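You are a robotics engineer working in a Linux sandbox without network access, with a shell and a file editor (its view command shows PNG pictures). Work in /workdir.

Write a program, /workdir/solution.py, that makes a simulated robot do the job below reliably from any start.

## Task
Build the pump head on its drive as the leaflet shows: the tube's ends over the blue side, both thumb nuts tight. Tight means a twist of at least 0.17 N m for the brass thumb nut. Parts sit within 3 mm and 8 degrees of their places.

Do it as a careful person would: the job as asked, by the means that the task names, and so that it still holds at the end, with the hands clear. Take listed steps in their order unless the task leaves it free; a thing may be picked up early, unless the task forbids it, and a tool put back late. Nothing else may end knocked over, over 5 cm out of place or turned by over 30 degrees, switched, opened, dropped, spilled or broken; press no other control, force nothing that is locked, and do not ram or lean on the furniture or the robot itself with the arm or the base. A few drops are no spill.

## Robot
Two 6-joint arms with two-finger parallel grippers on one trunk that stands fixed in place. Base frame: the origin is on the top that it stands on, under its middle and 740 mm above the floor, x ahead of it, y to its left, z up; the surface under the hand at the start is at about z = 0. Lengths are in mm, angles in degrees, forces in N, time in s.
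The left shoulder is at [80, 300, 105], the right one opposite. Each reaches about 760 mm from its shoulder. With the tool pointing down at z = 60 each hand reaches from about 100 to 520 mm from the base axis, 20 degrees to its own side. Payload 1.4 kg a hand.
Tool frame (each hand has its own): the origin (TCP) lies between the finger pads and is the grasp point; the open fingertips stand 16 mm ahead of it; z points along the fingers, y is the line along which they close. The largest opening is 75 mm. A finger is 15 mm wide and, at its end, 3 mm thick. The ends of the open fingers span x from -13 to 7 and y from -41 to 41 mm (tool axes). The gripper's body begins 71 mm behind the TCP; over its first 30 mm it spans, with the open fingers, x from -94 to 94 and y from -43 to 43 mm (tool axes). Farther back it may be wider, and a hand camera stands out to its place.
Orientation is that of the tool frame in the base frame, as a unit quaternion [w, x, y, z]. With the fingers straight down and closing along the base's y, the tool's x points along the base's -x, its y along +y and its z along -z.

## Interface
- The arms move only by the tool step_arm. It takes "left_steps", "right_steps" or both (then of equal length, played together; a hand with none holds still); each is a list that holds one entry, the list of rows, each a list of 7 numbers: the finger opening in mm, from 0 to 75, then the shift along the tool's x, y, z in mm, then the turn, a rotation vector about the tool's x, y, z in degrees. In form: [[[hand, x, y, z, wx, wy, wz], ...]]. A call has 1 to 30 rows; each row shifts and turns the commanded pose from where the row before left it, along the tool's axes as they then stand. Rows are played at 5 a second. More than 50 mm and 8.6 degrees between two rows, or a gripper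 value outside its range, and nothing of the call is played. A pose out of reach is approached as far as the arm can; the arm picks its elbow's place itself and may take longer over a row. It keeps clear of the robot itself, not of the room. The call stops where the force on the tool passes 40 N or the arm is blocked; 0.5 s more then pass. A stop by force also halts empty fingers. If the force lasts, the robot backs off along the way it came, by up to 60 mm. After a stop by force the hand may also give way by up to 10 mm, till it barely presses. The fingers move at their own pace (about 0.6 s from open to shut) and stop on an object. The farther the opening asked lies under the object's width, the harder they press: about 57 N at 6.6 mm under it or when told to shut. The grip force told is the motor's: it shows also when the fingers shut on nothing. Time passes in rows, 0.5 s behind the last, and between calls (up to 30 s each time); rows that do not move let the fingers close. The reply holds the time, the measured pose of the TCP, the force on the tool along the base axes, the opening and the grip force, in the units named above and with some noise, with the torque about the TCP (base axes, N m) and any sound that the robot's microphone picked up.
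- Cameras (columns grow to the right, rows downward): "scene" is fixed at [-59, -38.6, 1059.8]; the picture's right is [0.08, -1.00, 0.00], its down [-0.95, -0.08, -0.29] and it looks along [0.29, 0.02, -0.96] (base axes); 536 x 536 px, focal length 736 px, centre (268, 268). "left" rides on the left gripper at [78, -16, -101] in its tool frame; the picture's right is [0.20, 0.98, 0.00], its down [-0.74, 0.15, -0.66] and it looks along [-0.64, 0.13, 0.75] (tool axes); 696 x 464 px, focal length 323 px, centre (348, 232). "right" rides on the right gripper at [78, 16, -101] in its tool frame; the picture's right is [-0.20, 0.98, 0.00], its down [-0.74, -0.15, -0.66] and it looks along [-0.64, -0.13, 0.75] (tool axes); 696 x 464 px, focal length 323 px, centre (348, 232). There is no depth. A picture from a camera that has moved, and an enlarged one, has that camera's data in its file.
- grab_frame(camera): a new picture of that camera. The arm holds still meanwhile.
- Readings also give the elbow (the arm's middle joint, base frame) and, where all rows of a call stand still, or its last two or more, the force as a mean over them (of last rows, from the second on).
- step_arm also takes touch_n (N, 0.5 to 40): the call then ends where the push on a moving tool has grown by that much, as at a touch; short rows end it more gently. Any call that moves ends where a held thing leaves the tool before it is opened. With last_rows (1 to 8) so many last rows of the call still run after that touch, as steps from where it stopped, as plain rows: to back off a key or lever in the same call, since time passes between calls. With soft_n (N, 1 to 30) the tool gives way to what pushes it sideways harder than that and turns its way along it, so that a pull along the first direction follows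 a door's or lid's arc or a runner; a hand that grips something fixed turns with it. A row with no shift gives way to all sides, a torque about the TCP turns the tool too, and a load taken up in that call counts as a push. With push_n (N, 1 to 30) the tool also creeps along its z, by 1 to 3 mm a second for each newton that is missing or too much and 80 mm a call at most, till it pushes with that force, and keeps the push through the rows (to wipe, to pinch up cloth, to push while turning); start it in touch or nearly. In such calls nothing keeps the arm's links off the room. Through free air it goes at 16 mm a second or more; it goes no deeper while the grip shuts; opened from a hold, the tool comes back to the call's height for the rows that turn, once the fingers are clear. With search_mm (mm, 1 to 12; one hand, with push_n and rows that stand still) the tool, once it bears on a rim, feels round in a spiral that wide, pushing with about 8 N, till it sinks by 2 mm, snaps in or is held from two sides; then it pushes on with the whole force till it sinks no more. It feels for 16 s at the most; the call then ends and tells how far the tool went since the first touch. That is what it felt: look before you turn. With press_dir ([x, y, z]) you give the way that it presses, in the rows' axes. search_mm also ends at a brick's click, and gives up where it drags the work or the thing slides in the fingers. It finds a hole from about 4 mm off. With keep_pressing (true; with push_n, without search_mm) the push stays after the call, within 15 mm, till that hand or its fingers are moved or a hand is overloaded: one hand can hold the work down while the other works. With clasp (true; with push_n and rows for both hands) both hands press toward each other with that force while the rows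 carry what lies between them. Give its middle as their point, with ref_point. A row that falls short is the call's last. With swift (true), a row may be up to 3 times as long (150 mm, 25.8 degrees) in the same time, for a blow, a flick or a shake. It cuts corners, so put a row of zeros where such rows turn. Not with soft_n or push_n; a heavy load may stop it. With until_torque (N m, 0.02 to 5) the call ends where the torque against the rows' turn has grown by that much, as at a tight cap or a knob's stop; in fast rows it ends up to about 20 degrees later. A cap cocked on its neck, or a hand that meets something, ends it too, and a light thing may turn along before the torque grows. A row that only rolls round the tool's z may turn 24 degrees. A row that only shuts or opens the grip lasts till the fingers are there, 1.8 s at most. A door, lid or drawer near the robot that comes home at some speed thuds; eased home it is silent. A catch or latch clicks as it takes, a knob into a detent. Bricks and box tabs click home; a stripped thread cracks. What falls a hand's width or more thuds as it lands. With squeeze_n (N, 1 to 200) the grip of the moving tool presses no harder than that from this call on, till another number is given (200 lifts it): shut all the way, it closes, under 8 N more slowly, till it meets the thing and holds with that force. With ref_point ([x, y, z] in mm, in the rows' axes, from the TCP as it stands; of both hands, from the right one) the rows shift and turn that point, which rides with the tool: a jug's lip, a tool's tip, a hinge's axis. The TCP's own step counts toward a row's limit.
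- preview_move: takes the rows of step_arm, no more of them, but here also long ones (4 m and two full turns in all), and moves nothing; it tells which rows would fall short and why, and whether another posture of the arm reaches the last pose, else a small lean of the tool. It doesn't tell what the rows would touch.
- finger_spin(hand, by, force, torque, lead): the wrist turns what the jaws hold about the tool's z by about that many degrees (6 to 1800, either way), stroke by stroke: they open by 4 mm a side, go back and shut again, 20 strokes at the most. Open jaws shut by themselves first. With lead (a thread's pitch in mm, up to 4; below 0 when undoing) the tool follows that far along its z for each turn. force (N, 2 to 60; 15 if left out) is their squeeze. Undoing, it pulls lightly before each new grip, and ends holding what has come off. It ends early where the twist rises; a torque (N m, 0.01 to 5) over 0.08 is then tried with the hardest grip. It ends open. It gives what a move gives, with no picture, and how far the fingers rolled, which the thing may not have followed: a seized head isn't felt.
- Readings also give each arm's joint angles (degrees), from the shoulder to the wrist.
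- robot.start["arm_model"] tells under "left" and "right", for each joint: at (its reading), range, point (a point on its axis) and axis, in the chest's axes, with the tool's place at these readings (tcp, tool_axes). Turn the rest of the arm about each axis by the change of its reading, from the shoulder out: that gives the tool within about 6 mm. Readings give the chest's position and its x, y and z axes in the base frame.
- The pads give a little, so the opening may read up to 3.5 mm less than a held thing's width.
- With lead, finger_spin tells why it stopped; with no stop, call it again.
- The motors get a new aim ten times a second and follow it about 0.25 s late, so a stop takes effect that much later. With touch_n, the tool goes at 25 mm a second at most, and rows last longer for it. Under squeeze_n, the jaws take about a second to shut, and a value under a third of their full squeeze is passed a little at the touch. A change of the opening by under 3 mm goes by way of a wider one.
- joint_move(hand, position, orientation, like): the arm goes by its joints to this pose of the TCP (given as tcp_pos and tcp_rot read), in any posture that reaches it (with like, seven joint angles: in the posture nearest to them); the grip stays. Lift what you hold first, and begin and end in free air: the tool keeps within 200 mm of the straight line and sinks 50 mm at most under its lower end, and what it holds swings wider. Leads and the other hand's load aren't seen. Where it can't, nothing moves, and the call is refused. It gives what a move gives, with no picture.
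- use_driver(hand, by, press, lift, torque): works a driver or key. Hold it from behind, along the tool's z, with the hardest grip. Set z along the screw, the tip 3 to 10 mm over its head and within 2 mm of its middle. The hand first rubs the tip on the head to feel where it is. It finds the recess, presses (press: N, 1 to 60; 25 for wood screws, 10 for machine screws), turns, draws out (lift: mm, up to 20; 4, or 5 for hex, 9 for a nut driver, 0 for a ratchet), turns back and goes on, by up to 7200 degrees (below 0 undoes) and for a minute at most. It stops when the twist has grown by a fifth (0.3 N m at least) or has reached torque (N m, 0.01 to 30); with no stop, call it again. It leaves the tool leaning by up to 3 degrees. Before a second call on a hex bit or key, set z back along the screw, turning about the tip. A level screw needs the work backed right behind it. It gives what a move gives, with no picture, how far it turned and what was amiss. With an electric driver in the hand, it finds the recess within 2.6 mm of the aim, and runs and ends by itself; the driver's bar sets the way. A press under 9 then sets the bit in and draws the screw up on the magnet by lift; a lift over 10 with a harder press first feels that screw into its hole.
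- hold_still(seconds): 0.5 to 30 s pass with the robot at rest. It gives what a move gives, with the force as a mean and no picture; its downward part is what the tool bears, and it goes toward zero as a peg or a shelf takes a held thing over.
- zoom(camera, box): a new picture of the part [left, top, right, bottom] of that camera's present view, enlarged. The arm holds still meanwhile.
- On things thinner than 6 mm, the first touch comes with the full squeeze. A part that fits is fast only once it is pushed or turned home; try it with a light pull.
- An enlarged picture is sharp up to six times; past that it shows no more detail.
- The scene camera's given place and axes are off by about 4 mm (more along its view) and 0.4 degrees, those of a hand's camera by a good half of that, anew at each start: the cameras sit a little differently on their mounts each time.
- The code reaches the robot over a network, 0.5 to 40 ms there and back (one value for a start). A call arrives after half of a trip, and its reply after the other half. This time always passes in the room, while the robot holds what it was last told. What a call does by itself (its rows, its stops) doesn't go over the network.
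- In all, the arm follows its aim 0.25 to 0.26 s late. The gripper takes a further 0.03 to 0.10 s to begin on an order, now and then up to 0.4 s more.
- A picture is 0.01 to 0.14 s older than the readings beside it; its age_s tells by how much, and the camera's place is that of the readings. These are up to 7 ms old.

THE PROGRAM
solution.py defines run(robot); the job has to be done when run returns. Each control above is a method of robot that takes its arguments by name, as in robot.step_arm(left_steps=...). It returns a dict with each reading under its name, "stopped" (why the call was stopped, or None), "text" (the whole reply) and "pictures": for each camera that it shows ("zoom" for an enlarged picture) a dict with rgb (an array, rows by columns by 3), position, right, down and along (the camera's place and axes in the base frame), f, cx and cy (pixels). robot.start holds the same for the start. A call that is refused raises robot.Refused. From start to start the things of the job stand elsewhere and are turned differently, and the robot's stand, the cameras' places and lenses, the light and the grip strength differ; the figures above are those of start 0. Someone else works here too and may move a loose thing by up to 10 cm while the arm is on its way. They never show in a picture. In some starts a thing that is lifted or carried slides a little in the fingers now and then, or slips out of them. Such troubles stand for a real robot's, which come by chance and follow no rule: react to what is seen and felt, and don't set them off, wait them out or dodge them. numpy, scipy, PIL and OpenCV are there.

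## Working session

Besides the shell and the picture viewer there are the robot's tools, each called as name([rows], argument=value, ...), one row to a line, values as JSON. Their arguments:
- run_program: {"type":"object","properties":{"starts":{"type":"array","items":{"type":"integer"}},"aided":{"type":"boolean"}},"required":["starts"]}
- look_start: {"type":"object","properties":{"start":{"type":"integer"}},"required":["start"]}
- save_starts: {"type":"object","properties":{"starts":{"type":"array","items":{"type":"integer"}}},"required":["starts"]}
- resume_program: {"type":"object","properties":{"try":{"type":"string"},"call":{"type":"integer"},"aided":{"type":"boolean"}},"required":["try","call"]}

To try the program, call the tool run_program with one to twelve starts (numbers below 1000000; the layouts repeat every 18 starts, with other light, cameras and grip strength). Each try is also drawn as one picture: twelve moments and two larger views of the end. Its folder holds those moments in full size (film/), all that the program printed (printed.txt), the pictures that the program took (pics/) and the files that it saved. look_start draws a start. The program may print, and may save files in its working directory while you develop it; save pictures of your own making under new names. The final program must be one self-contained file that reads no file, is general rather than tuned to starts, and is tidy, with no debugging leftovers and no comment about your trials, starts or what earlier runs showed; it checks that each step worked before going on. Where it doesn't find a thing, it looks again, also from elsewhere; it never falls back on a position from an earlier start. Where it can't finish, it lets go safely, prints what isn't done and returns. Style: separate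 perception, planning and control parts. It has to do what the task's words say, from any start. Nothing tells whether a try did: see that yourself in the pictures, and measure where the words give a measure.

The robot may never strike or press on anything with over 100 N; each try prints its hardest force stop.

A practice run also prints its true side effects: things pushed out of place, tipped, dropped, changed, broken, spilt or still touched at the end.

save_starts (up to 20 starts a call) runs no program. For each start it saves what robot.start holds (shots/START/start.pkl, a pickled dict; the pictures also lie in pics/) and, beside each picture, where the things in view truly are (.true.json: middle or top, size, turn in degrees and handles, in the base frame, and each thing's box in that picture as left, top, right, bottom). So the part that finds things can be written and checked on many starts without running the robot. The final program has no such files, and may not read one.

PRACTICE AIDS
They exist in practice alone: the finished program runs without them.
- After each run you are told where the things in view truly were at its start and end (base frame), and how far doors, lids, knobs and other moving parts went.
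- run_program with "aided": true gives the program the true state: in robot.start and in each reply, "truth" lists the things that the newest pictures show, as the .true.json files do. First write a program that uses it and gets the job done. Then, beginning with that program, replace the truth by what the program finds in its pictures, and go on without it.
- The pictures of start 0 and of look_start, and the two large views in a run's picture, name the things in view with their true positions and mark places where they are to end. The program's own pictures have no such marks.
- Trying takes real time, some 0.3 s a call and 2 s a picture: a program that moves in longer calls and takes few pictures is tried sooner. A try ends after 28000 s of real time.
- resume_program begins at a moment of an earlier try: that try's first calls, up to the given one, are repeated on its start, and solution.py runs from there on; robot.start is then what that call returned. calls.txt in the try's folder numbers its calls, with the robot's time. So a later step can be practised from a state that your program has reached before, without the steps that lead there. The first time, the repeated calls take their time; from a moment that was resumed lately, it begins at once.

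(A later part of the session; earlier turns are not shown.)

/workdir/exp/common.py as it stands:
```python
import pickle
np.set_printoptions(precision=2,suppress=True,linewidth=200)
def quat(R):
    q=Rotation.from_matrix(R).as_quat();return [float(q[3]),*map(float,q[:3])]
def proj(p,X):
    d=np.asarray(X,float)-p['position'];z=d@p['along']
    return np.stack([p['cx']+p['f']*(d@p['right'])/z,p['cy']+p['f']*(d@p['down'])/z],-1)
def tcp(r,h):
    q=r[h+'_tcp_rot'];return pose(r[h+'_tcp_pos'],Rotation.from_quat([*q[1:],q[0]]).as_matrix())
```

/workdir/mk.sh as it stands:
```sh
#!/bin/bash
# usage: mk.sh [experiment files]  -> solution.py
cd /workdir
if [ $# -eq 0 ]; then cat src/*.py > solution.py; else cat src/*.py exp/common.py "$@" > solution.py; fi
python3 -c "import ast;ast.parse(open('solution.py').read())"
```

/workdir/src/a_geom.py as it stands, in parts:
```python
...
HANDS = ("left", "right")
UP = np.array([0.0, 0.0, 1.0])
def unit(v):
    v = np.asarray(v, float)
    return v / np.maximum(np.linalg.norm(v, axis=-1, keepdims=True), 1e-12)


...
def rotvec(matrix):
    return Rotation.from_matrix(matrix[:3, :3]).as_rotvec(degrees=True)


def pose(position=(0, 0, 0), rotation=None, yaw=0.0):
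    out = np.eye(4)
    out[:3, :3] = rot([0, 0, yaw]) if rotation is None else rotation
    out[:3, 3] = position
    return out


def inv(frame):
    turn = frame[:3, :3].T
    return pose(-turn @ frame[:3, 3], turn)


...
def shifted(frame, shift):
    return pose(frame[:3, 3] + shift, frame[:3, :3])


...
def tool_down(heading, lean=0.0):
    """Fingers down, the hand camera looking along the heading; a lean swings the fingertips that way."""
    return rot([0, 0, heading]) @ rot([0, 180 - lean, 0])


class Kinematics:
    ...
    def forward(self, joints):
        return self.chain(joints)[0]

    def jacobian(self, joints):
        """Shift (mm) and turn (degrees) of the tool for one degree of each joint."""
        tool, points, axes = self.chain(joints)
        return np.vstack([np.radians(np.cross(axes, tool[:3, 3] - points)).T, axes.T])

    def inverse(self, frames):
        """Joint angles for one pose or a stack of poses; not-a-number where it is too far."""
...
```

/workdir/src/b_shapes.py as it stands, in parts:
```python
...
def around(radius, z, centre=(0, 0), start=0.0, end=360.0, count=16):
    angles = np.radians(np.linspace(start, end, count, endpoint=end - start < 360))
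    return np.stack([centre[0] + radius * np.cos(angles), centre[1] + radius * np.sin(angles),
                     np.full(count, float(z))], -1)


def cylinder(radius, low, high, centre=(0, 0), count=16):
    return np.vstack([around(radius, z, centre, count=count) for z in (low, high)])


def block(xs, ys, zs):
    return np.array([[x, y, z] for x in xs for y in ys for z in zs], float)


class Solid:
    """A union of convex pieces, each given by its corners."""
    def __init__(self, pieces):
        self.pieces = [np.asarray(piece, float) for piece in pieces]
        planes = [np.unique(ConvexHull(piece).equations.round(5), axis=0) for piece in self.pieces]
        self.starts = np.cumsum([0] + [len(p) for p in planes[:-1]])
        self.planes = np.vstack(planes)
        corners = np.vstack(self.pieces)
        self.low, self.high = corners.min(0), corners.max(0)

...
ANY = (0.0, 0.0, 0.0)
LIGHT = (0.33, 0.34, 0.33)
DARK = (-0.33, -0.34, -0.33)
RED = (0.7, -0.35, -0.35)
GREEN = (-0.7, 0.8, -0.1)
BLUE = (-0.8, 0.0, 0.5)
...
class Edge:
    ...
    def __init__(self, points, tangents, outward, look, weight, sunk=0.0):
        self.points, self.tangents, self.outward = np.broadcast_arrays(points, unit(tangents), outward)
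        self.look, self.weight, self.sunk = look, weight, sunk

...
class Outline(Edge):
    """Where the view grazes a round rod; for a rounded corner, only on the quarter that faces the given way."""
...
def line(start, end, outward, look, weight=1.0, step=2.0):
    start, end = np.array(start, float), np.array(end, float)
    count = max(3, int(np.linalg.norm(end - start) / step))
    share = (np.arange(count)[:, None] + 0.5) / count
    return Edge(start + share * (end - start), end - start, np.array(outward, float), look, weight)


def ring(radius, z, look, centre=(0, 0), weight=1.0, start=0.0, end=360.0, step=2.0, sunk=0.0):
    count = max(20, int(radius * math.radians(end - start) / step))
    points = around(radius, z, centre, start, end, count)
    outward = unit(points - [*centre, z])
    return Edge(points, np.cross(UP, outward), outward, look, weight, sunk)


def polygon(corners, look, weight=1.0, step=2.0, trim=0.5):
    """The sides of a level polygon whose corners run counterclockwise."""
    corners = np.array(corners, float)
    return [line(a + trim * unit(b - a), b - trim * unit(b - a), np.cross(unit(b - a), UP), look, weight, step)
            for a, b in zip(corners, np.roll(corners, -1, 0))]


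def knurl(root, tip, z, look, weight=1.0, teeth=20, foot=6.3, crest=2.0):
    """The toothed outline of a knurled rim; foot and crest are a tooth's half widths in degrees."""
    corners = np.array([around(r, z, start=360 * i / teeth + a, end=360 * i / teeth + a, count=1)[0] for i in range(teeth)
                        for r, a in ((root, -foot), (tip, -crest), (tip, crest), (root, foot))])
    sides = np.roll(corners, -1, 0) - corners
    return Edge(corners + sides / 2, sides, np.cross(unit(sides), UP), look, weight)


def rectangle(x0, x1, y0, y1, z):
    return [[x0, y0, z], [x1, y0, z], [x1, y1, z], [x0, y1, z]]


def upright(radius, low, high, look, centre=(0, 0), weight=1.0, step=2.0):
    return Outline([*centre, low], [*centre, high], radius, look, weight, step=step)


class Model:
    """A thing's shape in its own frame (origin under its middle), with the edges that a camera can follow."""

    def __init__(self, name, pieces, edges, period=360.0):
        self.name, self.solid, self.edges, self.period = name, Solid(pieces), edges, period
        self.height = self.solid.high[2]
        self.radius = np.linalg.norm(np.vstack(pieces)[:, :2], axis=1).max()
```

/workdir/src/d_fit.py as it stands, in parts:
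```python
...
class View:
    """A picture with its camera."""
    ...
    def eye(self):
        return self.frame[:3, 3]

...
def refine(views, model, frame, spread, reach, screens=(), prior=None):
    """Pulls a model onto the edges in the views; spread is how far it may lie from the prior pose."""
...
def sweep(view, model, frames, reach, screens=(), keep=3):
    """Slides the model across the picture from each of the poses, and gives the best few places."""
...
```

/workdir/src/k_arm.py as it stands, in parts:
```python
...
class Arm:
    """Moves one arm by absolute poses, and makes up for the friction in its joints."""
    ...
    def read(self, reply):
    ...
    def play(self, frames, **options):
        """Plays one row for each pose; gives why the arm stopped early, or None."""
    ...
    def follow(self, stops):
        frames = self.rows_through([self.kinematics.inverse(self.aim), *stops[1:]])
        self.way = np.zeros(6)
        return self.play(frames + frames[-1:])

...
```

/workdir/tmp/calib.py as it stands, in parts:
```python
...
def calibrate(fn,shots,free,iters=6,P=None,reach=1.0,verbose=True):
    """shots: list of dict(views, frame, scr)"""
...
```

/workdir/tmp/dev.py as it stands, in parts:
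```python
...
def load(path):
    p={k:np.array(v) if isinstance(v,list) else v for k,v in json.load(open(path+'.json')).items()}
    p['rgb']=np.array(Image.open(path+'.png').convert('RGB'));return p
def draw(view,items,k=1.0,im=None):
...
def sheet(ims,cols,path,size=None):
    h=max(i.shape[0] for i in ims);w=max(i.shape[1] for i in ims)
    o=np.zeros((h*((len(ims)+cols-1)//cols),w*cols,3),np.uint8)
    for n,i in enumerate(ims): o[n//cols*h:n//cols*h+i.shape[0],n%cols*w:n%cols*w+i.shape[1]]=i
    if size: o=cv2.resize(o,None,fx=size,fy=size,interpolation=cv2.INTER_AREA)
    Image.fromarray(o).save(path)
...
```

View /workdir/tmp/a.png

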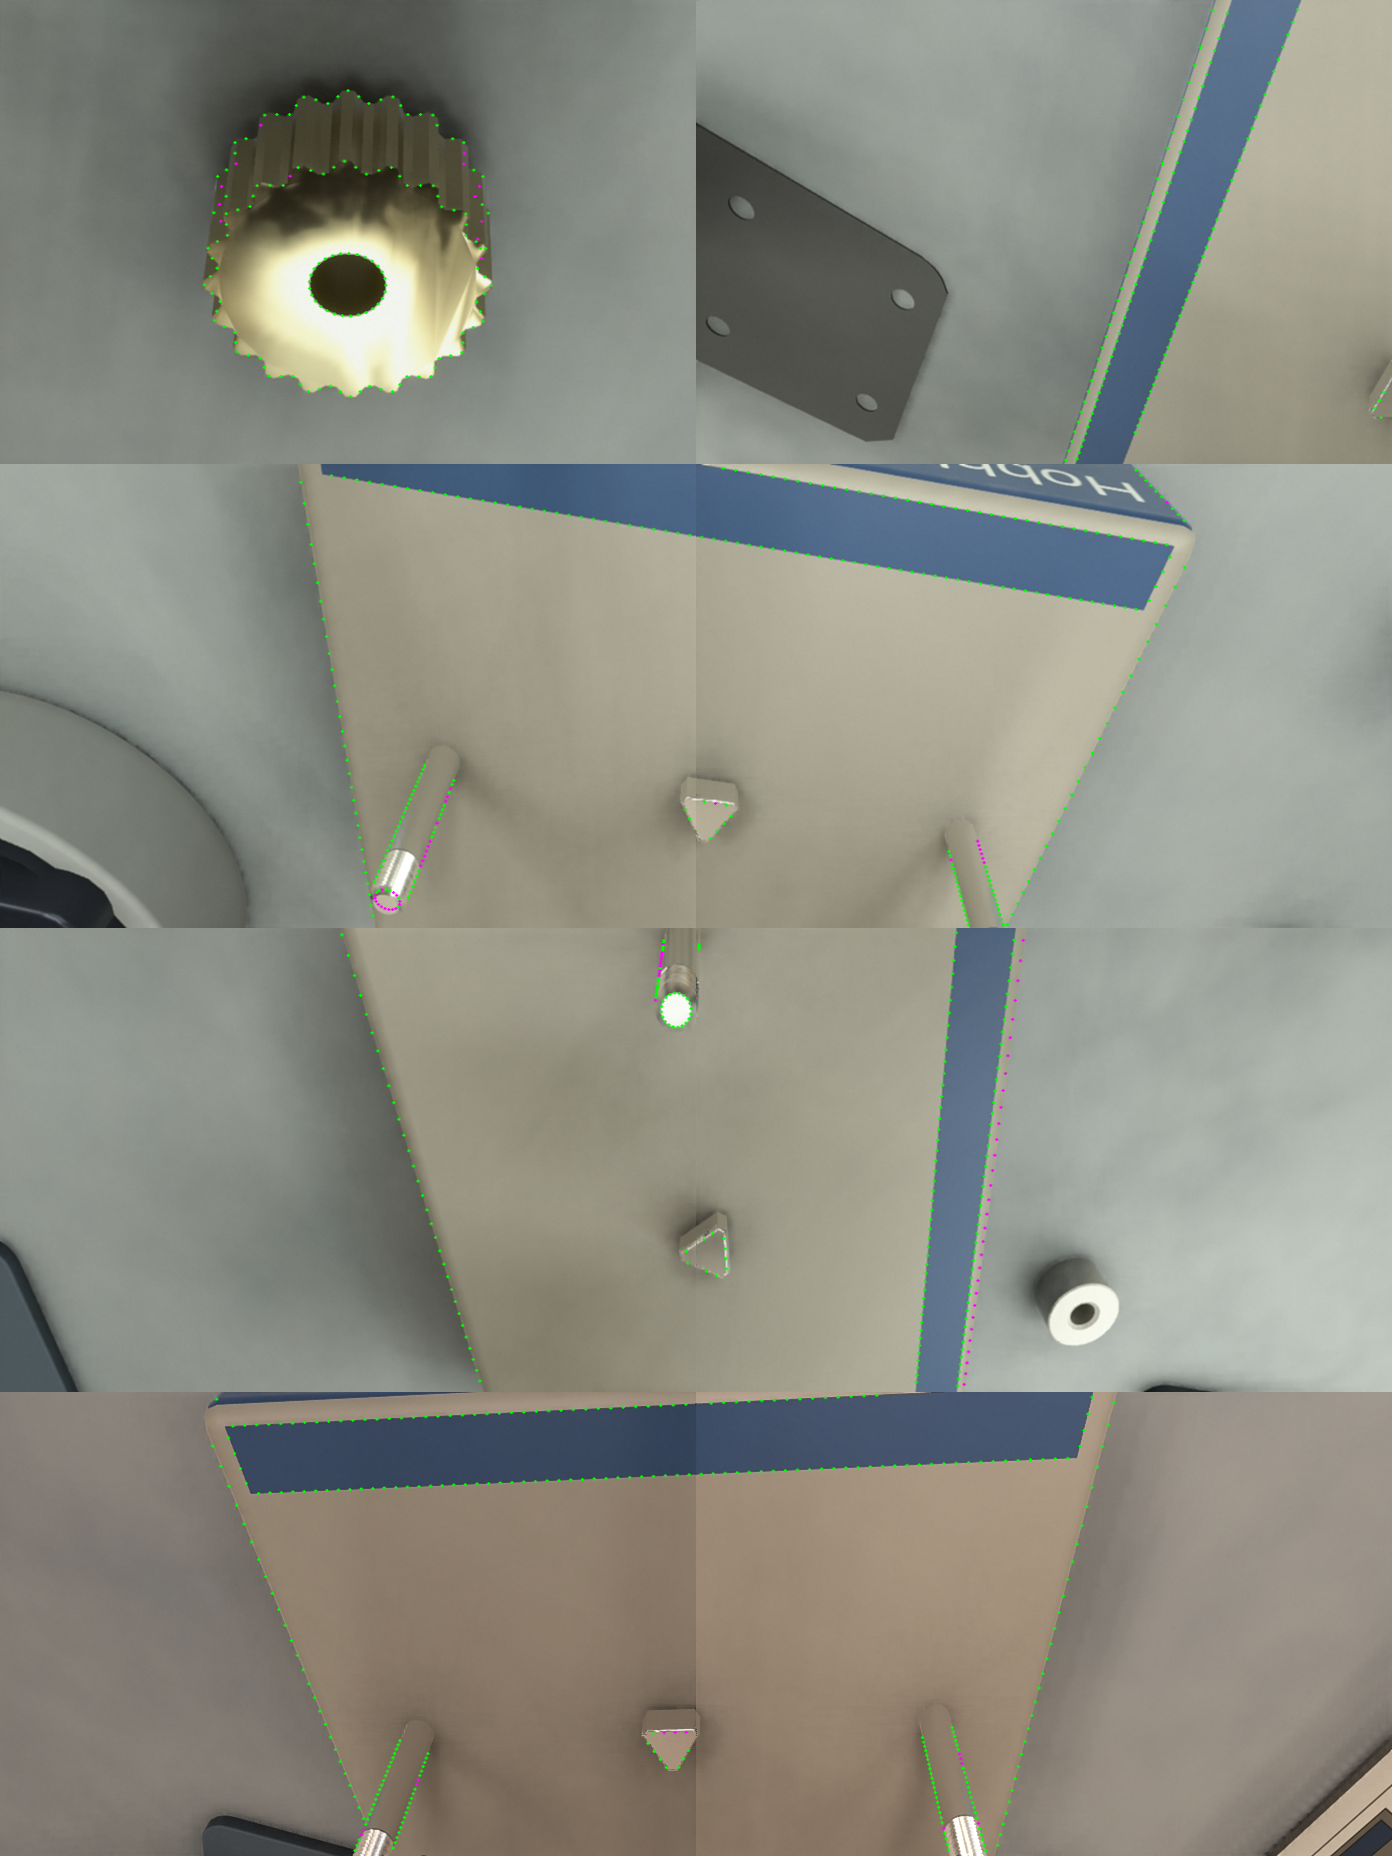

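```bash
cd /workdir; cp src/c_models.py tmp/param_models.py; cat > src/c_models.py <<'EOF'


DECK = 60.0
STUD_TOP = 106.0
STUDS = [(-54.0, 0.0), (54.0, 0.0)]
PINS = [tuple(p[:2]) for p in around(18.0, 0, start=90, end=450, count=3)]


def triangle(radius, z):
    return around(radius, z, start=90, end=450, count=3)


def drive_model():
    edges = polygon(rectangle(-70, 70, -57.1, -47.1, DECK + 0.1), BLUE, 1.5)
    corners = np.array(rectangle(-70.5, 70.5, -55.4, 55.4, DECK - 4.5))
    for a, b in zip(corners, np.roll(corners, -1, 0)):
        edges.append(Outline(a, b, 4.5, ANY, facing=np.cross(unit(b - a), UP) + UP, step=3.0))
        edges.append(Outline(a, [*a[:2], 8], 4.5, ANY, 0.5, facing=np.sign(a * [1, 1, 0]), step=3.0))
    for centre in STUDS:
        edges += [upright(3, DECK + 4, STUD_TOP - 2, ANY, centre, step=1.5), ring(2.05, STUD_TOP, ANY, centre, 0.3)]
    edges += polygon(triangle(6.9, 67.5), ANY, 0.3, trim=1.5)
    body = np.vstack([block((-74.5, 74.5), (-59.5, 59.5), (0, DECK - 4)), block((-71, 71), (-56, 56), (0, DECK))])
    shaft = np.vstack([triangle(7.5, DECK), triangle(6.5, 67)])
    return Model("drive", [body, shaft] + [cylinder(3, DECK, STUD_TOP - 1, c, 8) for c in STUDS], edges)


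def rotor_model():
    edges = [ring(25, 7.6, ANY), ring(25, 0.5, DARK), upright(25, 0.5, 7.5, DARK)]
    edges += polygon(triangle(8.66, 8), ANY, step=1.0)
    for centre in PINS:
        edges += [upright(3, 10, 28, ANY, centre, step=1.5), ring(1.8, 31, ANY, centre, 0.4)]
    return Model("rotor", [cylinder(25, 0, 7.7)] + [cylinder(3, 8, 29.5, c, 8) for c in PINS], edges, 120.0, 31.0)


def roller_model():
    edges = [ring(9.25, 15.4, LIGHT, step=1.0), ring(9.25, 0.65, ANY, weight=0.5, step=1.0),
             upright(9.25, 1, 15, ANY, step=1.0), ring(3.25, 14.8, DARK, step=0.7, sunk=1.3),
             ring(4.15, 16, DARK, weight=0.3, step=1.0)]
    return Model("roller", [cylinder(9.25, 0, 15.7)], edges, 0.0, 16.0)


def disc_model():
    edges = [ring(25, 7.5, RED), ring(25, 0.45, RED), upright(25, 0.5, 7.5, RED)]
    for centre in PINS:
        edges += [ring(3.4, 7, ANY, centre, sunk=1.3), ring(4.45, 8, ANY, centre, 0.4)]
    return Model("disc", [cylinder(25, 0, 7.6)], edges, 120.0, 8.0)


def track_model():
    arc = dict(start=-40.0, end=220.0)
    edges = [ring(44.6, 34, ANY, **arc), ring(32.5, 34, ANY, **arc), ring(44.6, 0, GREEN, weight=0.5, **arc)]
    for angle in arc.values():
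        a, b = (around(r, 34, start=angle, end=angle, count=1)[0] for r in (33.5, 43.5))
        edges.append(line(a, b, (0, -1, 0), ANY))
    for centre in STUDS:
        edges += [ring(10, 34, ANY, centre), ring(3.4, 34, DARK, centre), upright(10, 1, 33, ANY, centre, 0.5)]
    steps = np.linspace(*arc.values(), 14)
    pieces = [np.vstack([around(r, z, start=a, end=b, count=2) for r in (33, 44.6) for z in (0, 34)])
              for a, b in zip(steps, steps[1:])]
    pieces += [cylinder(10, 0, 34, c, 12) for c in STUDS]
    pieces += [block((x - 4, x + 4), (-59, -22), (12, 20)) for x in (-27, 27)]
    return Model("track", pieces, edges)


def cover_model():
    edges = [side for z in (0, 5) for side in polygon(rectangle(-66, 66, -40, 40, z), ANY, step=3.0, trim=5)]
    edges += [ring(10, 21.5, ANY, step=1.5), ring(10, 11, DARK, step=1.5), upright(10, 11, 21.5, DARK)]
    edges += [ring(3.5, 5, ANY, centre, 0.5) for centre in STUDS]
    return Model("cover", [block((-66, 66), (-40, 40), (0, 5)), cylinder(10, 10, 22)], edges, 180.0, 23.0)


def nut_model():
    edges = [knurl(11.4, 12.5, 15, ANY), knurl(11.4, 12.5, 4, ANY, 0.5), ring(3.3, 15, DARK, step=0.7)]
    return Model("nut", [cylinder(11.8, 4, 15), cylinder(7, 0, 4, count=8)], edges, 18.0)


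DRIVE, ROTOR, ROLLER, DISC = drive_model(), rotor_model(), roller_model(), disc_model()
TRACK, COVER, NUT = track_model(), cover_model(), nut_model()
LEAFLET = Model("leaflet", [np.array([[x, y, z] for x in (-210, 210) for y, z in ((-96, 0), (96, 0), (80, 250))], float)],
                [])


def finger_pieces(side, opening):
    """A finger as stacked wedges; each level is its z, how far it reaches back along x, and its thickness."""
    levels = [(16, -4, 3), (-6, -24, 8), (-35, -52, 20), (-50, -98, 26), (-70, -98, 26)]
    rims = [block((back, 7), (side * opening / 2, side * (opening / 2 + thick)), (z,)) for z, back, thick in levels]
    return [np.vstack(pair) for pair in zip(rims, rims[1:])]


def hand_solid(opening):
    return Solid(finger_pieces(1, opening) + finger_pieces(-1, opening)
                 + [block((-94, 7), (-43, 43), (-86, -60)), cylinder(30, -200, -86, (-44, 0), 8)])
EOF
python3 - <<'EOF'
import re
p='/workdir/src/b_shapes.py';s=open(p).read()
s=s.replace("def __init__(self, name, pieces, edges, period=360.0):","def __init__(self, name, pieces, edges, period=360.0, height=None):").replace("self.height = self.solid.high[2]","self.height = height or self.solid.high[2]").replace("foot=6.3, crest=2.0","foot=6.5, crest=2.3")
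open(p,'w').write(s)
EOF
cat > exp/e4.py <<'EOF'
def run(robot):
    rng=np.random.default_rng(1)
    a=Arm(robot,'left');K=a.kinematics
    log=[]
    for P,hd in (([330,250,130],-20),([250,120,130],40)):
        G0=pose(P,tool_down(hd,0))
        a.follow([None,K.inverse(G0)])
        for mode in ('lin','exp','dither','dither_j','step'):
            res=[]
            for k in range(8):
                G=shifted(G0,rng.uniform(-3,3,3));q=K.inverse(G)
                sink=np.linalg.solve(K.jacobian(q),[0,0,-1,0,0,0])
                way=np.where(np.abs(sink)>0.01,np.sign(sink),[1,-1,1,-1,1,1])
                pre=-way*(2*a.FRICTION+.3)-sink*4
                if mode=='lin': offs=[pre,pre]+[pre*s for s in np.linspace(1,0,9)[1:]]+[0*pre]
                if mode=='exp': offs=[pre,pre]+[pre*.55**i for i in range(1,8)]+[0*pre]*2
                if mode=='step': offs=[pre,pre,pre,0*pre,0*pre,0*pre]
                if mode=='dither': offs=[way*a.FRICTION*s*(-1)**(i//2) for i,s in enumerate(np.repeat(np.linspace(2.2,.6,8),2))]+[0*pre]*2
                if mode=='dither_j': offs=[way*a.FRICTION*s*(-1)**(i) for i,s in enumerate(np.linspace(4,.6,16))]+[0*pre]*2
                a.play([K.forward(q+o) for o in offs])
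                res.append(np.concatenate([a.at[:3,3]-G[:3,3],a.joints-q]))
            res=np.array(res);print(mode,'mean',res.mean(0),'\n   sd',res.std(0))
        # creep: tiny steps in one direction
        for d in ([0,0,-1],[1,0,0],[0,1,0]):
            a.follow([None,K.inverse(shifted(G0,-12*np.array(d)))]);a.play([G0]*2);p0=a.at[:3,3].copy();tr=[]
            for k in range(1,9):
                a.play([shifted(G0,0.5*k*np.array(d))]);tr.append(a.at[:3,3]-p0)
            print('creep',d,p0-G0[:3,3]);print(np.array(tr).T)
EOF
./mk.sh exp/e4.py
```

```text
(no output)
```

run_program(starts=[0])

```text
start 0: the program ran to its end; ended at 297 s after 142 calls; force stops 0; side effects: none; picture: runs/011_start0/film.png
truly, at the start (base frame, mm): spare pump drive middle [244.0, 62.0, 53.0], turned -18.0 degrees; pump rotor middle [189.0, 279.0, 19.0], turned -38.0 degrees; pump roller middle [102.0, 37.0, 8.0], turned -170.0 degrees; pump roller middle [416.0, 263.0, 8.0], turned 169.0 degrees; pump roller middle [413.0, 85.0, 8.0], turned -126.0 degrees; roller keeper disc middle [322.0, 226.0, 18.0], turned -109.0 degrees; tube track middle [201.0, -152.0, 23.0], turned -135.0 degrees; pump head cover middle [341.0, -248.0, 28.0], turned -99.0 degrees; brass thumb nut middle [402.0, -63.0, 8.0], turned 148.0 degrees; brass thumb nut middle [464.0, -249.0, 8.0], turned -98.0 degrees; rotor parts board middle [290.0, 274.0, 8.0], turned -89.0 degrees; pump housing board middle [269.0, -237.0, 8.0], turned -99.0 degrees; yellow spill cloth middle [476.0, 484.0, 21.0], its own corners [[498.0, 519.0, 3.0], [463.0, 588.0, 14.0], [392.0, 454.0, 3.0], [527.0, 362.0, 3.0]], 36% lying open; white spill cloth middle [289.0, 508.0, 18.0], its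 own corners [[362.0, 527.0, 3.0], [244.0, 467.0, 3.0], [165.0, 573.0, 3.0], [405.0, 571.0, 3.0]], 45% lying open; pump leaflet middle [558.0, 44.0, 133.0], turned -95.0 degrees
truly, at the end (base frame, mm): spare pump drive middle [244.0, 62.0, 53.0], turned -18.0 degrees; pump rotor middle [189.0, 279.0, 19.0], turned -38.0 degrees; pump roller middle [102.0, 37.0, 8.0], turned -170.0 degrees; pump roller middle [416.0, 263.0, 8.0], turned 169.0 degrees; pump roller middle [413.0, 85.0, 8.0], turned -126.0 degrees; roller keeper disc middle [322.0, 226.0, 18.0], turned -109.0 degrees; tube track middle [201.0, -152.0, 23.0], turned -135.0 degrees; pump head cover middle [341.0, -248.0, 28.0], turned -99.0 degrees; brass thumb nut middle [402.0, -63.0, 8.0], turned 148.0 degrees; brass thumb nut middle [464.0, -249.0, 8.0], turned -98.0 degrees; pump housing board middle [269.0, -237.0, 8.0], turned -99.0 degrees; rotor parts board middle [290.0, 274.0, 8.0], turned -89.0 degrees; pump leaflet middle [558.0, 44.0, 133.0], turned -95.0 degrees; white spill cloth middle [289.0, 508.0, 18.0], its own corners [[362.0, 527.0, 3.0], [244.0, 467.0, 3.0], [165.0, 573.0, 3.0], [405.0, 571.0, 3.0]], 45% lying open; yellow spill cloth middle [476.0, 484.0, 21.0], its own corners [[498.0, 519.0, 3.0], [463.0, 588.0, 14.0], [392.0, 454.0, 3.0], [527.0, 362.0, 3.0]], 36% lying open
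lin mean [ 0.25 -0.88 -0.89 -0.02  0.85 -0.67  0.65 -0.4  -0.3 ] 
   sd [0.6  0.6  0.24 0.14 0.09 0.09 0.1  0.14 0.14]
exp mean [ 0.44 -2.09  0.09  0.14  1.07 -1.14  1.02 -0.46 -0.09] 
   sd [0.59 0.37 0.57 0.12 0.15 0.26 0.23 0.11 0.18]
dither mean [ 0.29 -1.81  0.07  0.28  0.67 -0.71  0.61 -0.11  0.05] 
   sd [0.48 0.42 0.53 0.06 0.13 0.15 0.1  0.05 0.08]
dither_j mean [-0.63 -1.37  0.71  0.23  0.36 -0.51  0.62 -0.12  0.03] 
   sd [0.38 0.27 0.61 0.07 0.13 0.07 0.09 0.11 0.14]
step mean [ 0.19 -0.88 -0.15 -0.    0.89 -0.87  0.86 -0.34 -0.2 ] 
   sd [0.36 0.61 0.51 0.12 0.09 0.12 0.08 0.08 0.13]
creep [0, 0, -1] [-0.1 -2.3  0.8]
[[ 0.  -0.9 -1.   0.  -0.1 -0.1 -0.1 -0.3]
 [ 0.   0.6  0.6  0.6  0.7  0.7  0.4  0.5]
 [ 0.  -1.2 -1.2 -1.6 -1.6 -1.6 -2.6 -3.2]]
creep [1, 0, 0] [-3.6 -1.6  1.1]
[[ 2.   1.8  2.6  2.7  3.9  3.9  5.   5. ]
 [ 0.1 -0.3  0.2  0.2 -0.1 -0.1 -0.7 -0.7]
 [ 0.5  0.6  0.4  0.4  0.   0.   0.2  0.2]]
creep [0, 1, 0] [-0.5 -3.8  0.3]
[[ 0.4  0.4  0.   0.4  0.5  0.7  0.7  1. ]
 [ 1.5  1.7  2.2  2.7  3.5  4.   4.   5.5]
 [-0.3 -0.2  0.  -0.2 -0.2 -0.3 -0.3 -0.1]]
lin mean [-0.3   0.22  2.73 -0.23  0.79 -1.29  1.37 -0.41 -0.72] 
   sd [0.47 0.55 0.28 0.12 0.18 0.22 0.22 0.09 0.2 ]
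exp mean [ 0.9   0.58  2.91 -0.41  1.06 -1.61  1.53 -0.36 -0.85] 
   sd [0.4  0.36 0.43 0.07 0.16 0.14 0.11 0.08 0.18]
dither mean [ 0.84  1.38  2.39 -0.3   0.43 -0.95  0.94  0.04 -0.66] 
   sd [0.56 0.45 0.33 0.07 0.15 0.2  0.13 0.14 0.14]
dither_j mean [ 0.66  1.25  1.61 -0.18  0.5  -0.86  0.87  0.16 -0.6 ] 
   sd [0.42 0.43 0.43 0.06 0.12 0.09 0.09 0.06 0.11]
step mean [ 1.23  0.96  2.26 -0.46  0.99 -1.41  1.3  -0.28 -0.99] 
   sd [0.3  0.33 0.31 0.05 0.17 0.17 0.15 0.12 0.07]
creep [0, 0, -1] [1.2 0.5 3.2]
[[-0.1 -0.4 -0.3 -0.3 -0.3 -0.3 -0.4 -0.4]
 [ 0.1  0.3 -0.1 -0.5 -0.4  0.2  0.2  0.2]
 [ 0.  -0.9 -1.4 -1.5 -1.5 -2.8 -2.8 -2.9]]
creep [1, 0, 0] [-2.1  0.4  2.7]
[[ 0.8  1.5  2.2  2.2  2.9  3.5  3.8  4.5]
 [-0.3  0.1 -0.4 -0.4 -0.3  0.1 -0.1  0.2]
 [ 0.3  0.6 -0.4 -0.4 -0.2 -0.7 -0.2  0.1]]
creep [0, 1, 0] [ 3.5 -3.3  2.2]
[[ 0.  -1.  -1.  -0.9 -1.6 -1.7 -2.1 -2.1]
 [ 1.4  1.9  3.3  3.8  4.5  4.6  5.2  5.2]
 [ 0.4  0.  -0.1  0.4  0.1  0.  -0.1 -0.2]]
```

```bash
cd /workdir; cat > tmp/t.py <<'EOF'
exec(open('tmp/dev.py').read())
L=pickle.load(open('runs/006_start3/log.pkl','rb'))
print(type(L),len(L))
for l in (L if isinstance(L,list) else L.items()):
    print(type(l), [ (type(x).__name__ if not isinstance(x,(str,int,float)) else x) for x in l] if not isinstance(l,dict) else list(l.keys()))
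ims=[]
for s in (0,3,6,13):
  d=pickle.load(open(f'shots/{s}/start.pkl','rb'))
  for h in HANDS:
    p=d['pictures'][h];im=p['rgb'][150:464,190:510]
    im=(255*(im/255.)**.6).astype(np.uint8)
    ims.append(cv2.resize(im,None,fx=1.3,fy=1.3,interpolation=cv2.INTER_CUBIC))
sheet(ims,4,'tmp/a.png')
EOF
python3 tmp/t.py | head -40; sed -n 1,60p exp/e1.py
```

```text
<class 'list'> 16
<class 'tuple'> ['rotor', 'left', 'dict', 'dict', 'dict']
<class 'tuple'> ['disc', 'left', 'dict', 'dict', 'dict']
<class 'tuple'> ['roller', 'left', 'dict', 'dict', 'dict']
<class 'tuple'> ['drive', 'left', 'dict', 'dict', 'dict']
<class 'tuple'> ['drive2', 'left', 'dict', 'dict', 'dict']
<class 'tuple'> ['drive3', 'left', 'dict', 'dict', 'dict']
<class 'tuple'> ['track', 'left', 'dict', 'dict', 'dict']
<class 'tuple'> ['nut', 'right', 'dict', 'dict', 'dict']
<class 'tuple'> ['grip75', 'left', 'dict', 'dict', 'dict']
<class 'tuple'> ['grip50', 'left', 'dict', 'dict', 'dict']
<class 'tuple'> ['grip18', 'left', 'dict', 'dict', 'dict']
<class 'tuple'> ['grip0', 'left', 'dict', 'dict', 'dict']
<class 'tuple'> ['grip75', 'right', 'dict', 'dict', 'dict']
<class 'tuple'> ['grip50', 'right', 'dict', 'dict', 'dict']
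<class 'tuple'> ['grip18', 'right', 'dict', 'dict', 'dict']
<class 'tuple'> ['grip0', 'right', 'dict', 'dict', 'dict']
import pickle
def quat(R):
    q=Rotation.from_matrix(R).as_quat();return [float(q[3]),*map(float,q[:3])]
def proj(p,X):
    d=np.asarray(X,float)-p['position'];z=d@p['along']
    return np.array([p['cx']+p['f']*(d@p['right'])/z,p['cy']+p['f']*(d@p['down'])/z])
def run(robot):
    K={h:Kinematics(robot.start['arm_model'][h],np.array(robot.start['chest position'])) for h in HANDS}
    log=[]
    def go(h,p,head,lean=0):
        T=pose(p,tool_down(head,lean));q=K[h].inverse(T)
        print(h,p,head,lean,np.round(q,1),K[h].margin(q))
        try:
            r=robot.joint_move(hand=h,position=[float(x) for x in p],orientation=quat(T[:3,:3]),like=[float(x) for x in np.insert(q,2,0)])
        except robot.Refused as e:
            print('refused',e);return None
        print('   ',r['time'],r[h+'_tcp_pos'],np.round(np.delete(r[h+'_joint angles'],2)-q,2),r['stopped'])
        return r
    def shoot(h,name,r,X,half):
        if r is None: return
        p=robot.grab_frame(camera=h)['pictures'][h]
        u=proj(p,X);w=half*p['f']/np.linalg.norm(np.array(X)-p['position'])
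        box=[max(0,u[0]-1.5*w),max(0,u[1]-w),min(696,u[0]+1.5*w),min(464,u[1]+w)]
        z=robot.zoom(camera=h,box=[int(b) for b in box])['pictures']['zoom']
        log.append((name,h,{k:v for k,v in r.items() if k!='pictures'},p,z))
    h='left'
    r=go(h,[250,330,75],0);shoot(h,'rotor',r,[238,332,20],40)
    r=go(h,[360,253,70],0);shoot(h,'disc',r,[360,253,18],40)
    r=go(h,[193,151,60],-60);shoot(h,'roller',r,[193,141,8],25)
    r=go(h,[193,151,130],-60)
    r=go(h,[310,92,140],-40,5);shoot(h,'drive',r,[310,82,60],70)
    r=go(h,[310,92,140],-120,0);shoot(h,'drive2',r,[310,82,60],70)
    r=go(h,[310,92,140],40,0);shoot(h,'drive3',r,[310,82,60],70)
    r=go(h,[150,50,130],-60,0)
    r=go(h,[150,50,80],-60,0);shoot(h,'track',r,[140,30,17],65)
    r=go(h,[300,300,130],0,0)
    h='right'
    r=go(h,[312,-261,60],0);shoot(h,'nut',r,[312,-261,14],25)
    r=go(h,[312,-261,130],0)
    for h in HANDS:
      for w in (75,50,18,0):
        r=robot.step_arm(**{h+'_steps':[[[w,0,0,0,0,0,0]]*3]})
        p=robot.grab_frame(camera=h)['pictures'][h]
        log.append((f'grip{w}',h,{k:v for k,v in r.items() if k!='pictures'},p,p))
    pickle.dump(log,open('log.pkl','wb'))
```

View /workdir/tmp/a.png

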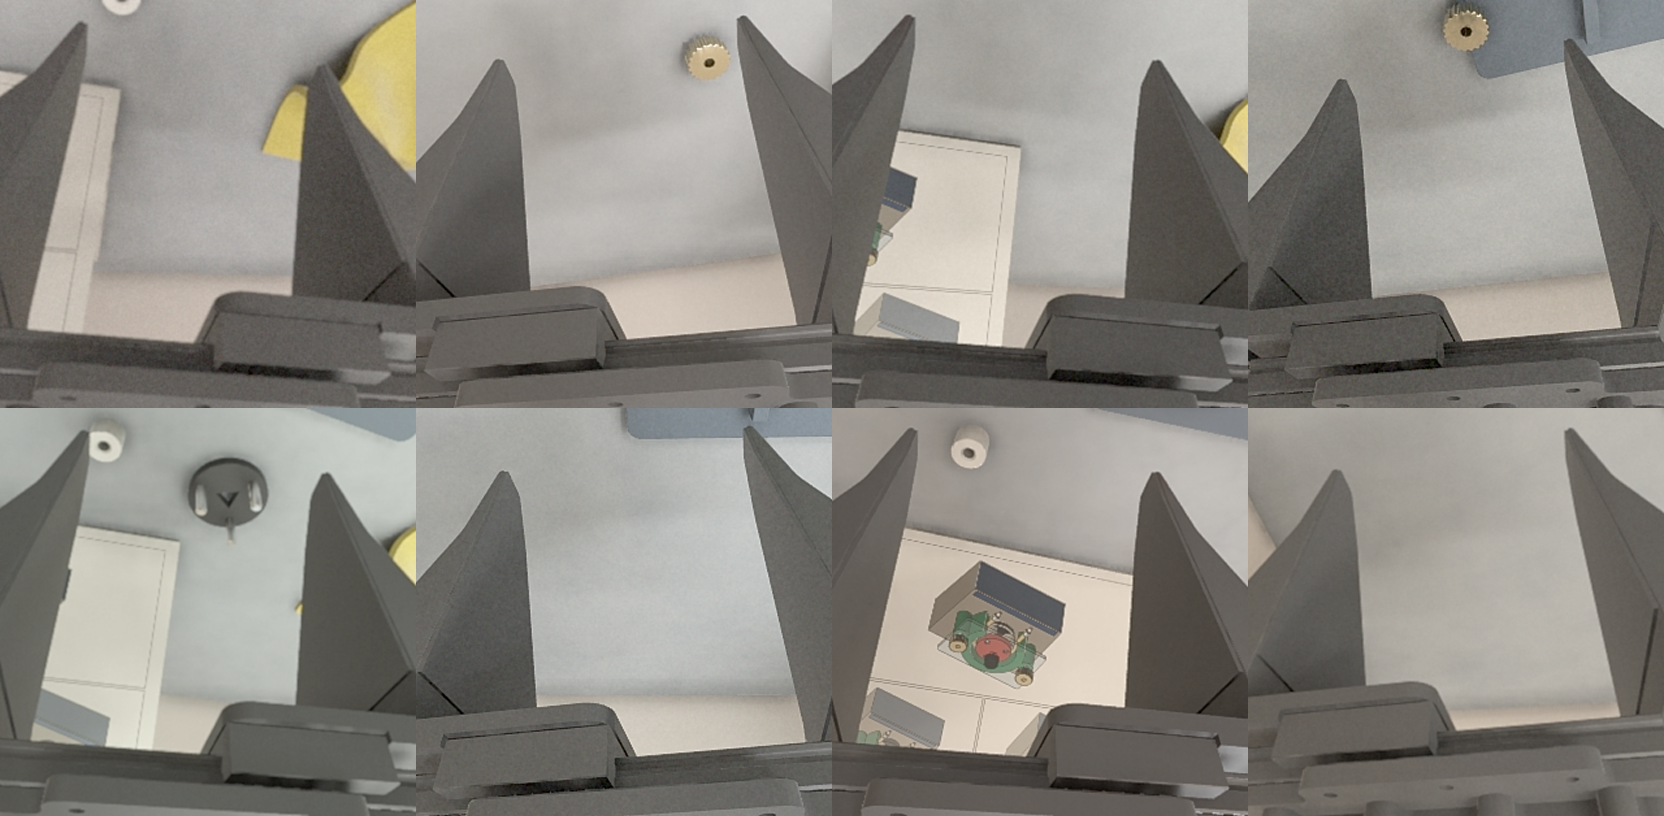

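```bash
cd /workdir; cat > tmp/t.py <<'EOF'
exec(open('tmp/calib.py').read())
def fingers_model(tipx=-4.0,tz=16.0,bx=-30.0,t0=3.0,t1=8.0,k=-6.0,t2=17.0,fx=7.0):
    edges=[]
    for s in (1,-1):
        y=37.5*s
        edges+=[line((fx-1,y,tz),(tipx+1,y,tz),UP,DARK,step=0.8),line((tipx-1,y,tz-1.1),(bx,y,-12),(-1,0,0),DARK),
          line((fx,y+s*.5,tz),(fx,y+s*(t0-.5),tz),UP,DARK),
          line((fx,y+s*(t0+(t1-t0)*.05),tz-(tz-k)*.05),(fx,y+s*(t1-(t1-t0)*.05),k+(tz-k)*.05),(0,s,0),DARK,step=1.5),
          line((fx,y+s*(t1+(t2-t1)*.08),k-2),(fx,y+s*t2,-28),(0,s,0),DARK)]
    return Model('fingers',[block((-1,1),(-1,1),(-300,-290))],edges,height=1.0)
S=[];M={h:[] for h in HANDS}
for s in range(18):
  d=pickle.load(open(f'shots/{s}/start.pkl','rb'))
  for h in HANDS:
    v=View(d['pictures'][h]);T=tcp(d,h);C=inv(T)@v.frame;M[h].append([*C[:3,3],*rotvec(C),v.f])
    v.frame=C
    m=fingers_model()
    c=sweep(v,m,[shifted(np.eye(4),-unit(v.eye)*dd) for dd in (-4,-2,0,2,4)],7)
    f=max([refine([v],m,F,[3,3,3,.3,.3,.3],1.5) for _,F in c],key=lambda f:f.score)
    S.append(dict(views=[v],frame=f.frame,scr=(),h=h,s=s))
for h in HANDS: print(h,np.mean(M[h],0),np.std(M[h],0))
m=calibrate(fingers_model,S,'tipx bx t0 t1 k t2'.split(),iters=8)
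O={h:[] for h in HANDS}
for s in S:
    f=refine(s['views'],m,pose(s['frame'][:3,3]),[3,3,3,.3,.3,.3],1.5);s['frame']=f.frame
    O[s['h']].append([*f.frame[:3,3],*rotvec(f.frame),f.score,*f.doubt[:3]])
for h in HANDS: print(np.array(O[h]));print(h,np.mean(O[h],0),np.std(O[h],0))
sheet([draw(s['views'][0],[(m,s['frame'])],2.5)[375:900,400:1350] for s in S[:6]],2,'tmp/a.png',.9)
EOF
python3 tmp/t.py
```

```text
left [  78.1   -16.08 -100.77  -34.34  -27.94   74.75  322.9 ] [0.95 0.63 0.32 0.07 0.08 0.06 0.  ]
right [  78.21   16.32 -100.64  -29.5   -36.19   96.83  322.9 ] [1.05 1.02 0.19 0.09 0.09 0.06 0.  ]
fingers_model tipx=-4.86±0.15 bx=-28.14±0.37 t0=2.81±0.05 t1=6.88±0.14 k=-10.80±0.35 t2=13.15±0.39 scores [0.93 1.   1.   0.98 0.94 0.99 0.97 1.   0.97 0.98 0.99 0.93 0.98 1.   0.99 0.99 0.98 0.99 0.99 0.99 0.97 1.   1.   0.99 0.98 0.98 0.99 0.99 0.96 0.99 1.   0.99 1.   1.   0.99 0.99]
   per edge 0:0.01/1.0 1:-0.03/1.0 2:0.00/1.0 3:-0.01/1.0 4:-0.00/1.0 5:0.01/1.0 6:-0.02/1.0 7:-0.01/1.0 8:0.01/1.0 9:-0.01/1.0
[[-0.61 -0.77 -3.73 -0.06 -0.06  0.03  0.8   0.2   0.13  0.37]
 [-1.09  1.63  0.86 -0.01 -0.07 -0.02  0.85  0.22  0.13  0.4 ]
 [ 1.51  0.54 -2.27 -0.01 -0.07 -0.02  0.78  0.21  0.13  0.39]
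 [ 2.72 -0.9  -5.15 -0.07 -0.07  0.05  0.85  0.17  0.13  0.34]
 [-2.17 -0.14  0.51 -0.02 -0.08 -0.01  0.86  0.21  0.13  0.4 ]
 [-2.68  0.64 -0.01 -0.02 -0.08  0.    0.86  0.21  0.13  0.39]
 [ 1.44  0.78 -4.28  0.04 -0.08 -0.08  0.87  0.19  0.13  0.36]
 [ 0.16  1.86  0.48 -0.06 -0.06  0.05  0.87  0.21  0.14  0.38]
 [ 1.83  0.5  -3.94 -0.13 -0.04  0.13  0.81  0.21  0.14  0.36]
 [ 1.37  0.23 -5.6   0.   -0.09 -0.02  0.88  0.19  0.12  0.35]
 [-2.26 -0.49 -3.11 -0.12 -0.05  0.12  0.83  0.21  0.14  0.38]
 [ 1.17  0.17  4.   -0.05 -0.07  0.04  0.88  0.21  0.13  0.4 ]
 [-1.6  -0.02 -0.68  0.   -0.06 -0.03  0.83  0.22  0.13  0.38]
 [ 2.74 -1.01 -4.33 -0.02 -0.08 -0.    0.85  0.19  0.13  0.36]
 [-1.85 -1.05 -0.94  0.01 -0.07 -0.03  0.81  0.21  0.13  0.39]
 [ 0.16 -1.94  0.26  0.03 -0.08 -0.05  0.9   0.21  0.13  0.4 ]
 [ 2.2   0.32 -3.78 -0.03 -0.07  0.02  0.86  0.2   0.13  0.37]
 [-2.24  0.97  0.22 -0.02 -0.06  0.01  0.83  0.21  0.14  0.38]]
left [ 0.04  0.07 -1.75 -0.03 -0.07  0.01  0.85  0.2   0.13  0.38] [1.83 0.95 2.55 0.04 0.01 0.05 0.03 0.01 0.   0.02]
[[ 2.28  1.48 -3.46  0.   -0.08  0.01  0.87  0.19  0.13  0.36]
 [-2.99  1.27  2.07  0.02 -0.07  0.    0.84  0.23  0.13  0.4 ]
 [ 1.01 -0.23  1.33 -0.   -0.09  0.01  0.9   0.21  0.13  0.39]
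 [-7.28  0.41  0.18  0.02 -0.06 -0.02  0.86  0.23  0.13  0.4 ]
 [-6.54 -0.46  3.22 -0.01 -0.07  0.02  0.85  0.23  0.13  0.44]
 [-1.31  1.48  2.24 -0.01 -0.08  0.04  0.8   0.2   0.14  0.41]
 [ 3.41  1.63 -4.46  0.04 -0.07 -0.04  0.86  0.18  0.13  0.34]
 [-4.03 -1.58  1.4  -0.01 -0.08  0.01  0.89  0.22  0.13  0.4 ]
 [ 1.27 -1.02 -2.58  0.01 -0.09 -0.    0.89  0.2   0.12  0.38]
 [ 2.73  1.04 -4.22  0.01 -0.08  0.02  0.83  0.2   0.13  0.37]
 [-1.84 -0.46  1.73  0.02 -0.08 -0.01  0.86  0.2   0.13  0.39]
 [-0.1  -0.09  0.45  0.01 -0.08 -0.01  0.88  0.21  0.13  0.4 ]
 [ 2.29 -2.51  0.36 -0.06 -0.08  0.07  0.86  0.22  0.13  0.42]
 [ 0.35 -1.52  1.36 -0.   -0.08  0.    0.87  0.2   0.13  0.39]
 [-4.76 -0.58  2.17 -0.02 -0.07  0.04  0.88  0.22  0.13  0.41]
 [-1.74 -4.2  -1.72  0.02 -0.06 -0.    0.84  0.22  0.13  0.38]
 [ 0.57 -3.59  0.75  0.01 -0.08 -0.    0.86  0.2   0.13  0.38]
 [-7.16 -0.55  6.1   0.01 -0.06  0.    0.86  0.23  0.13  0.41]]
right [-1.32 -0.53  0.38  0.   -0.08  0.01  0.86  0.21  0.13  0.39] [3.37 1.64 2.66 0.02 0.01 0.02 0.02 0.01 0.   0.02]
```

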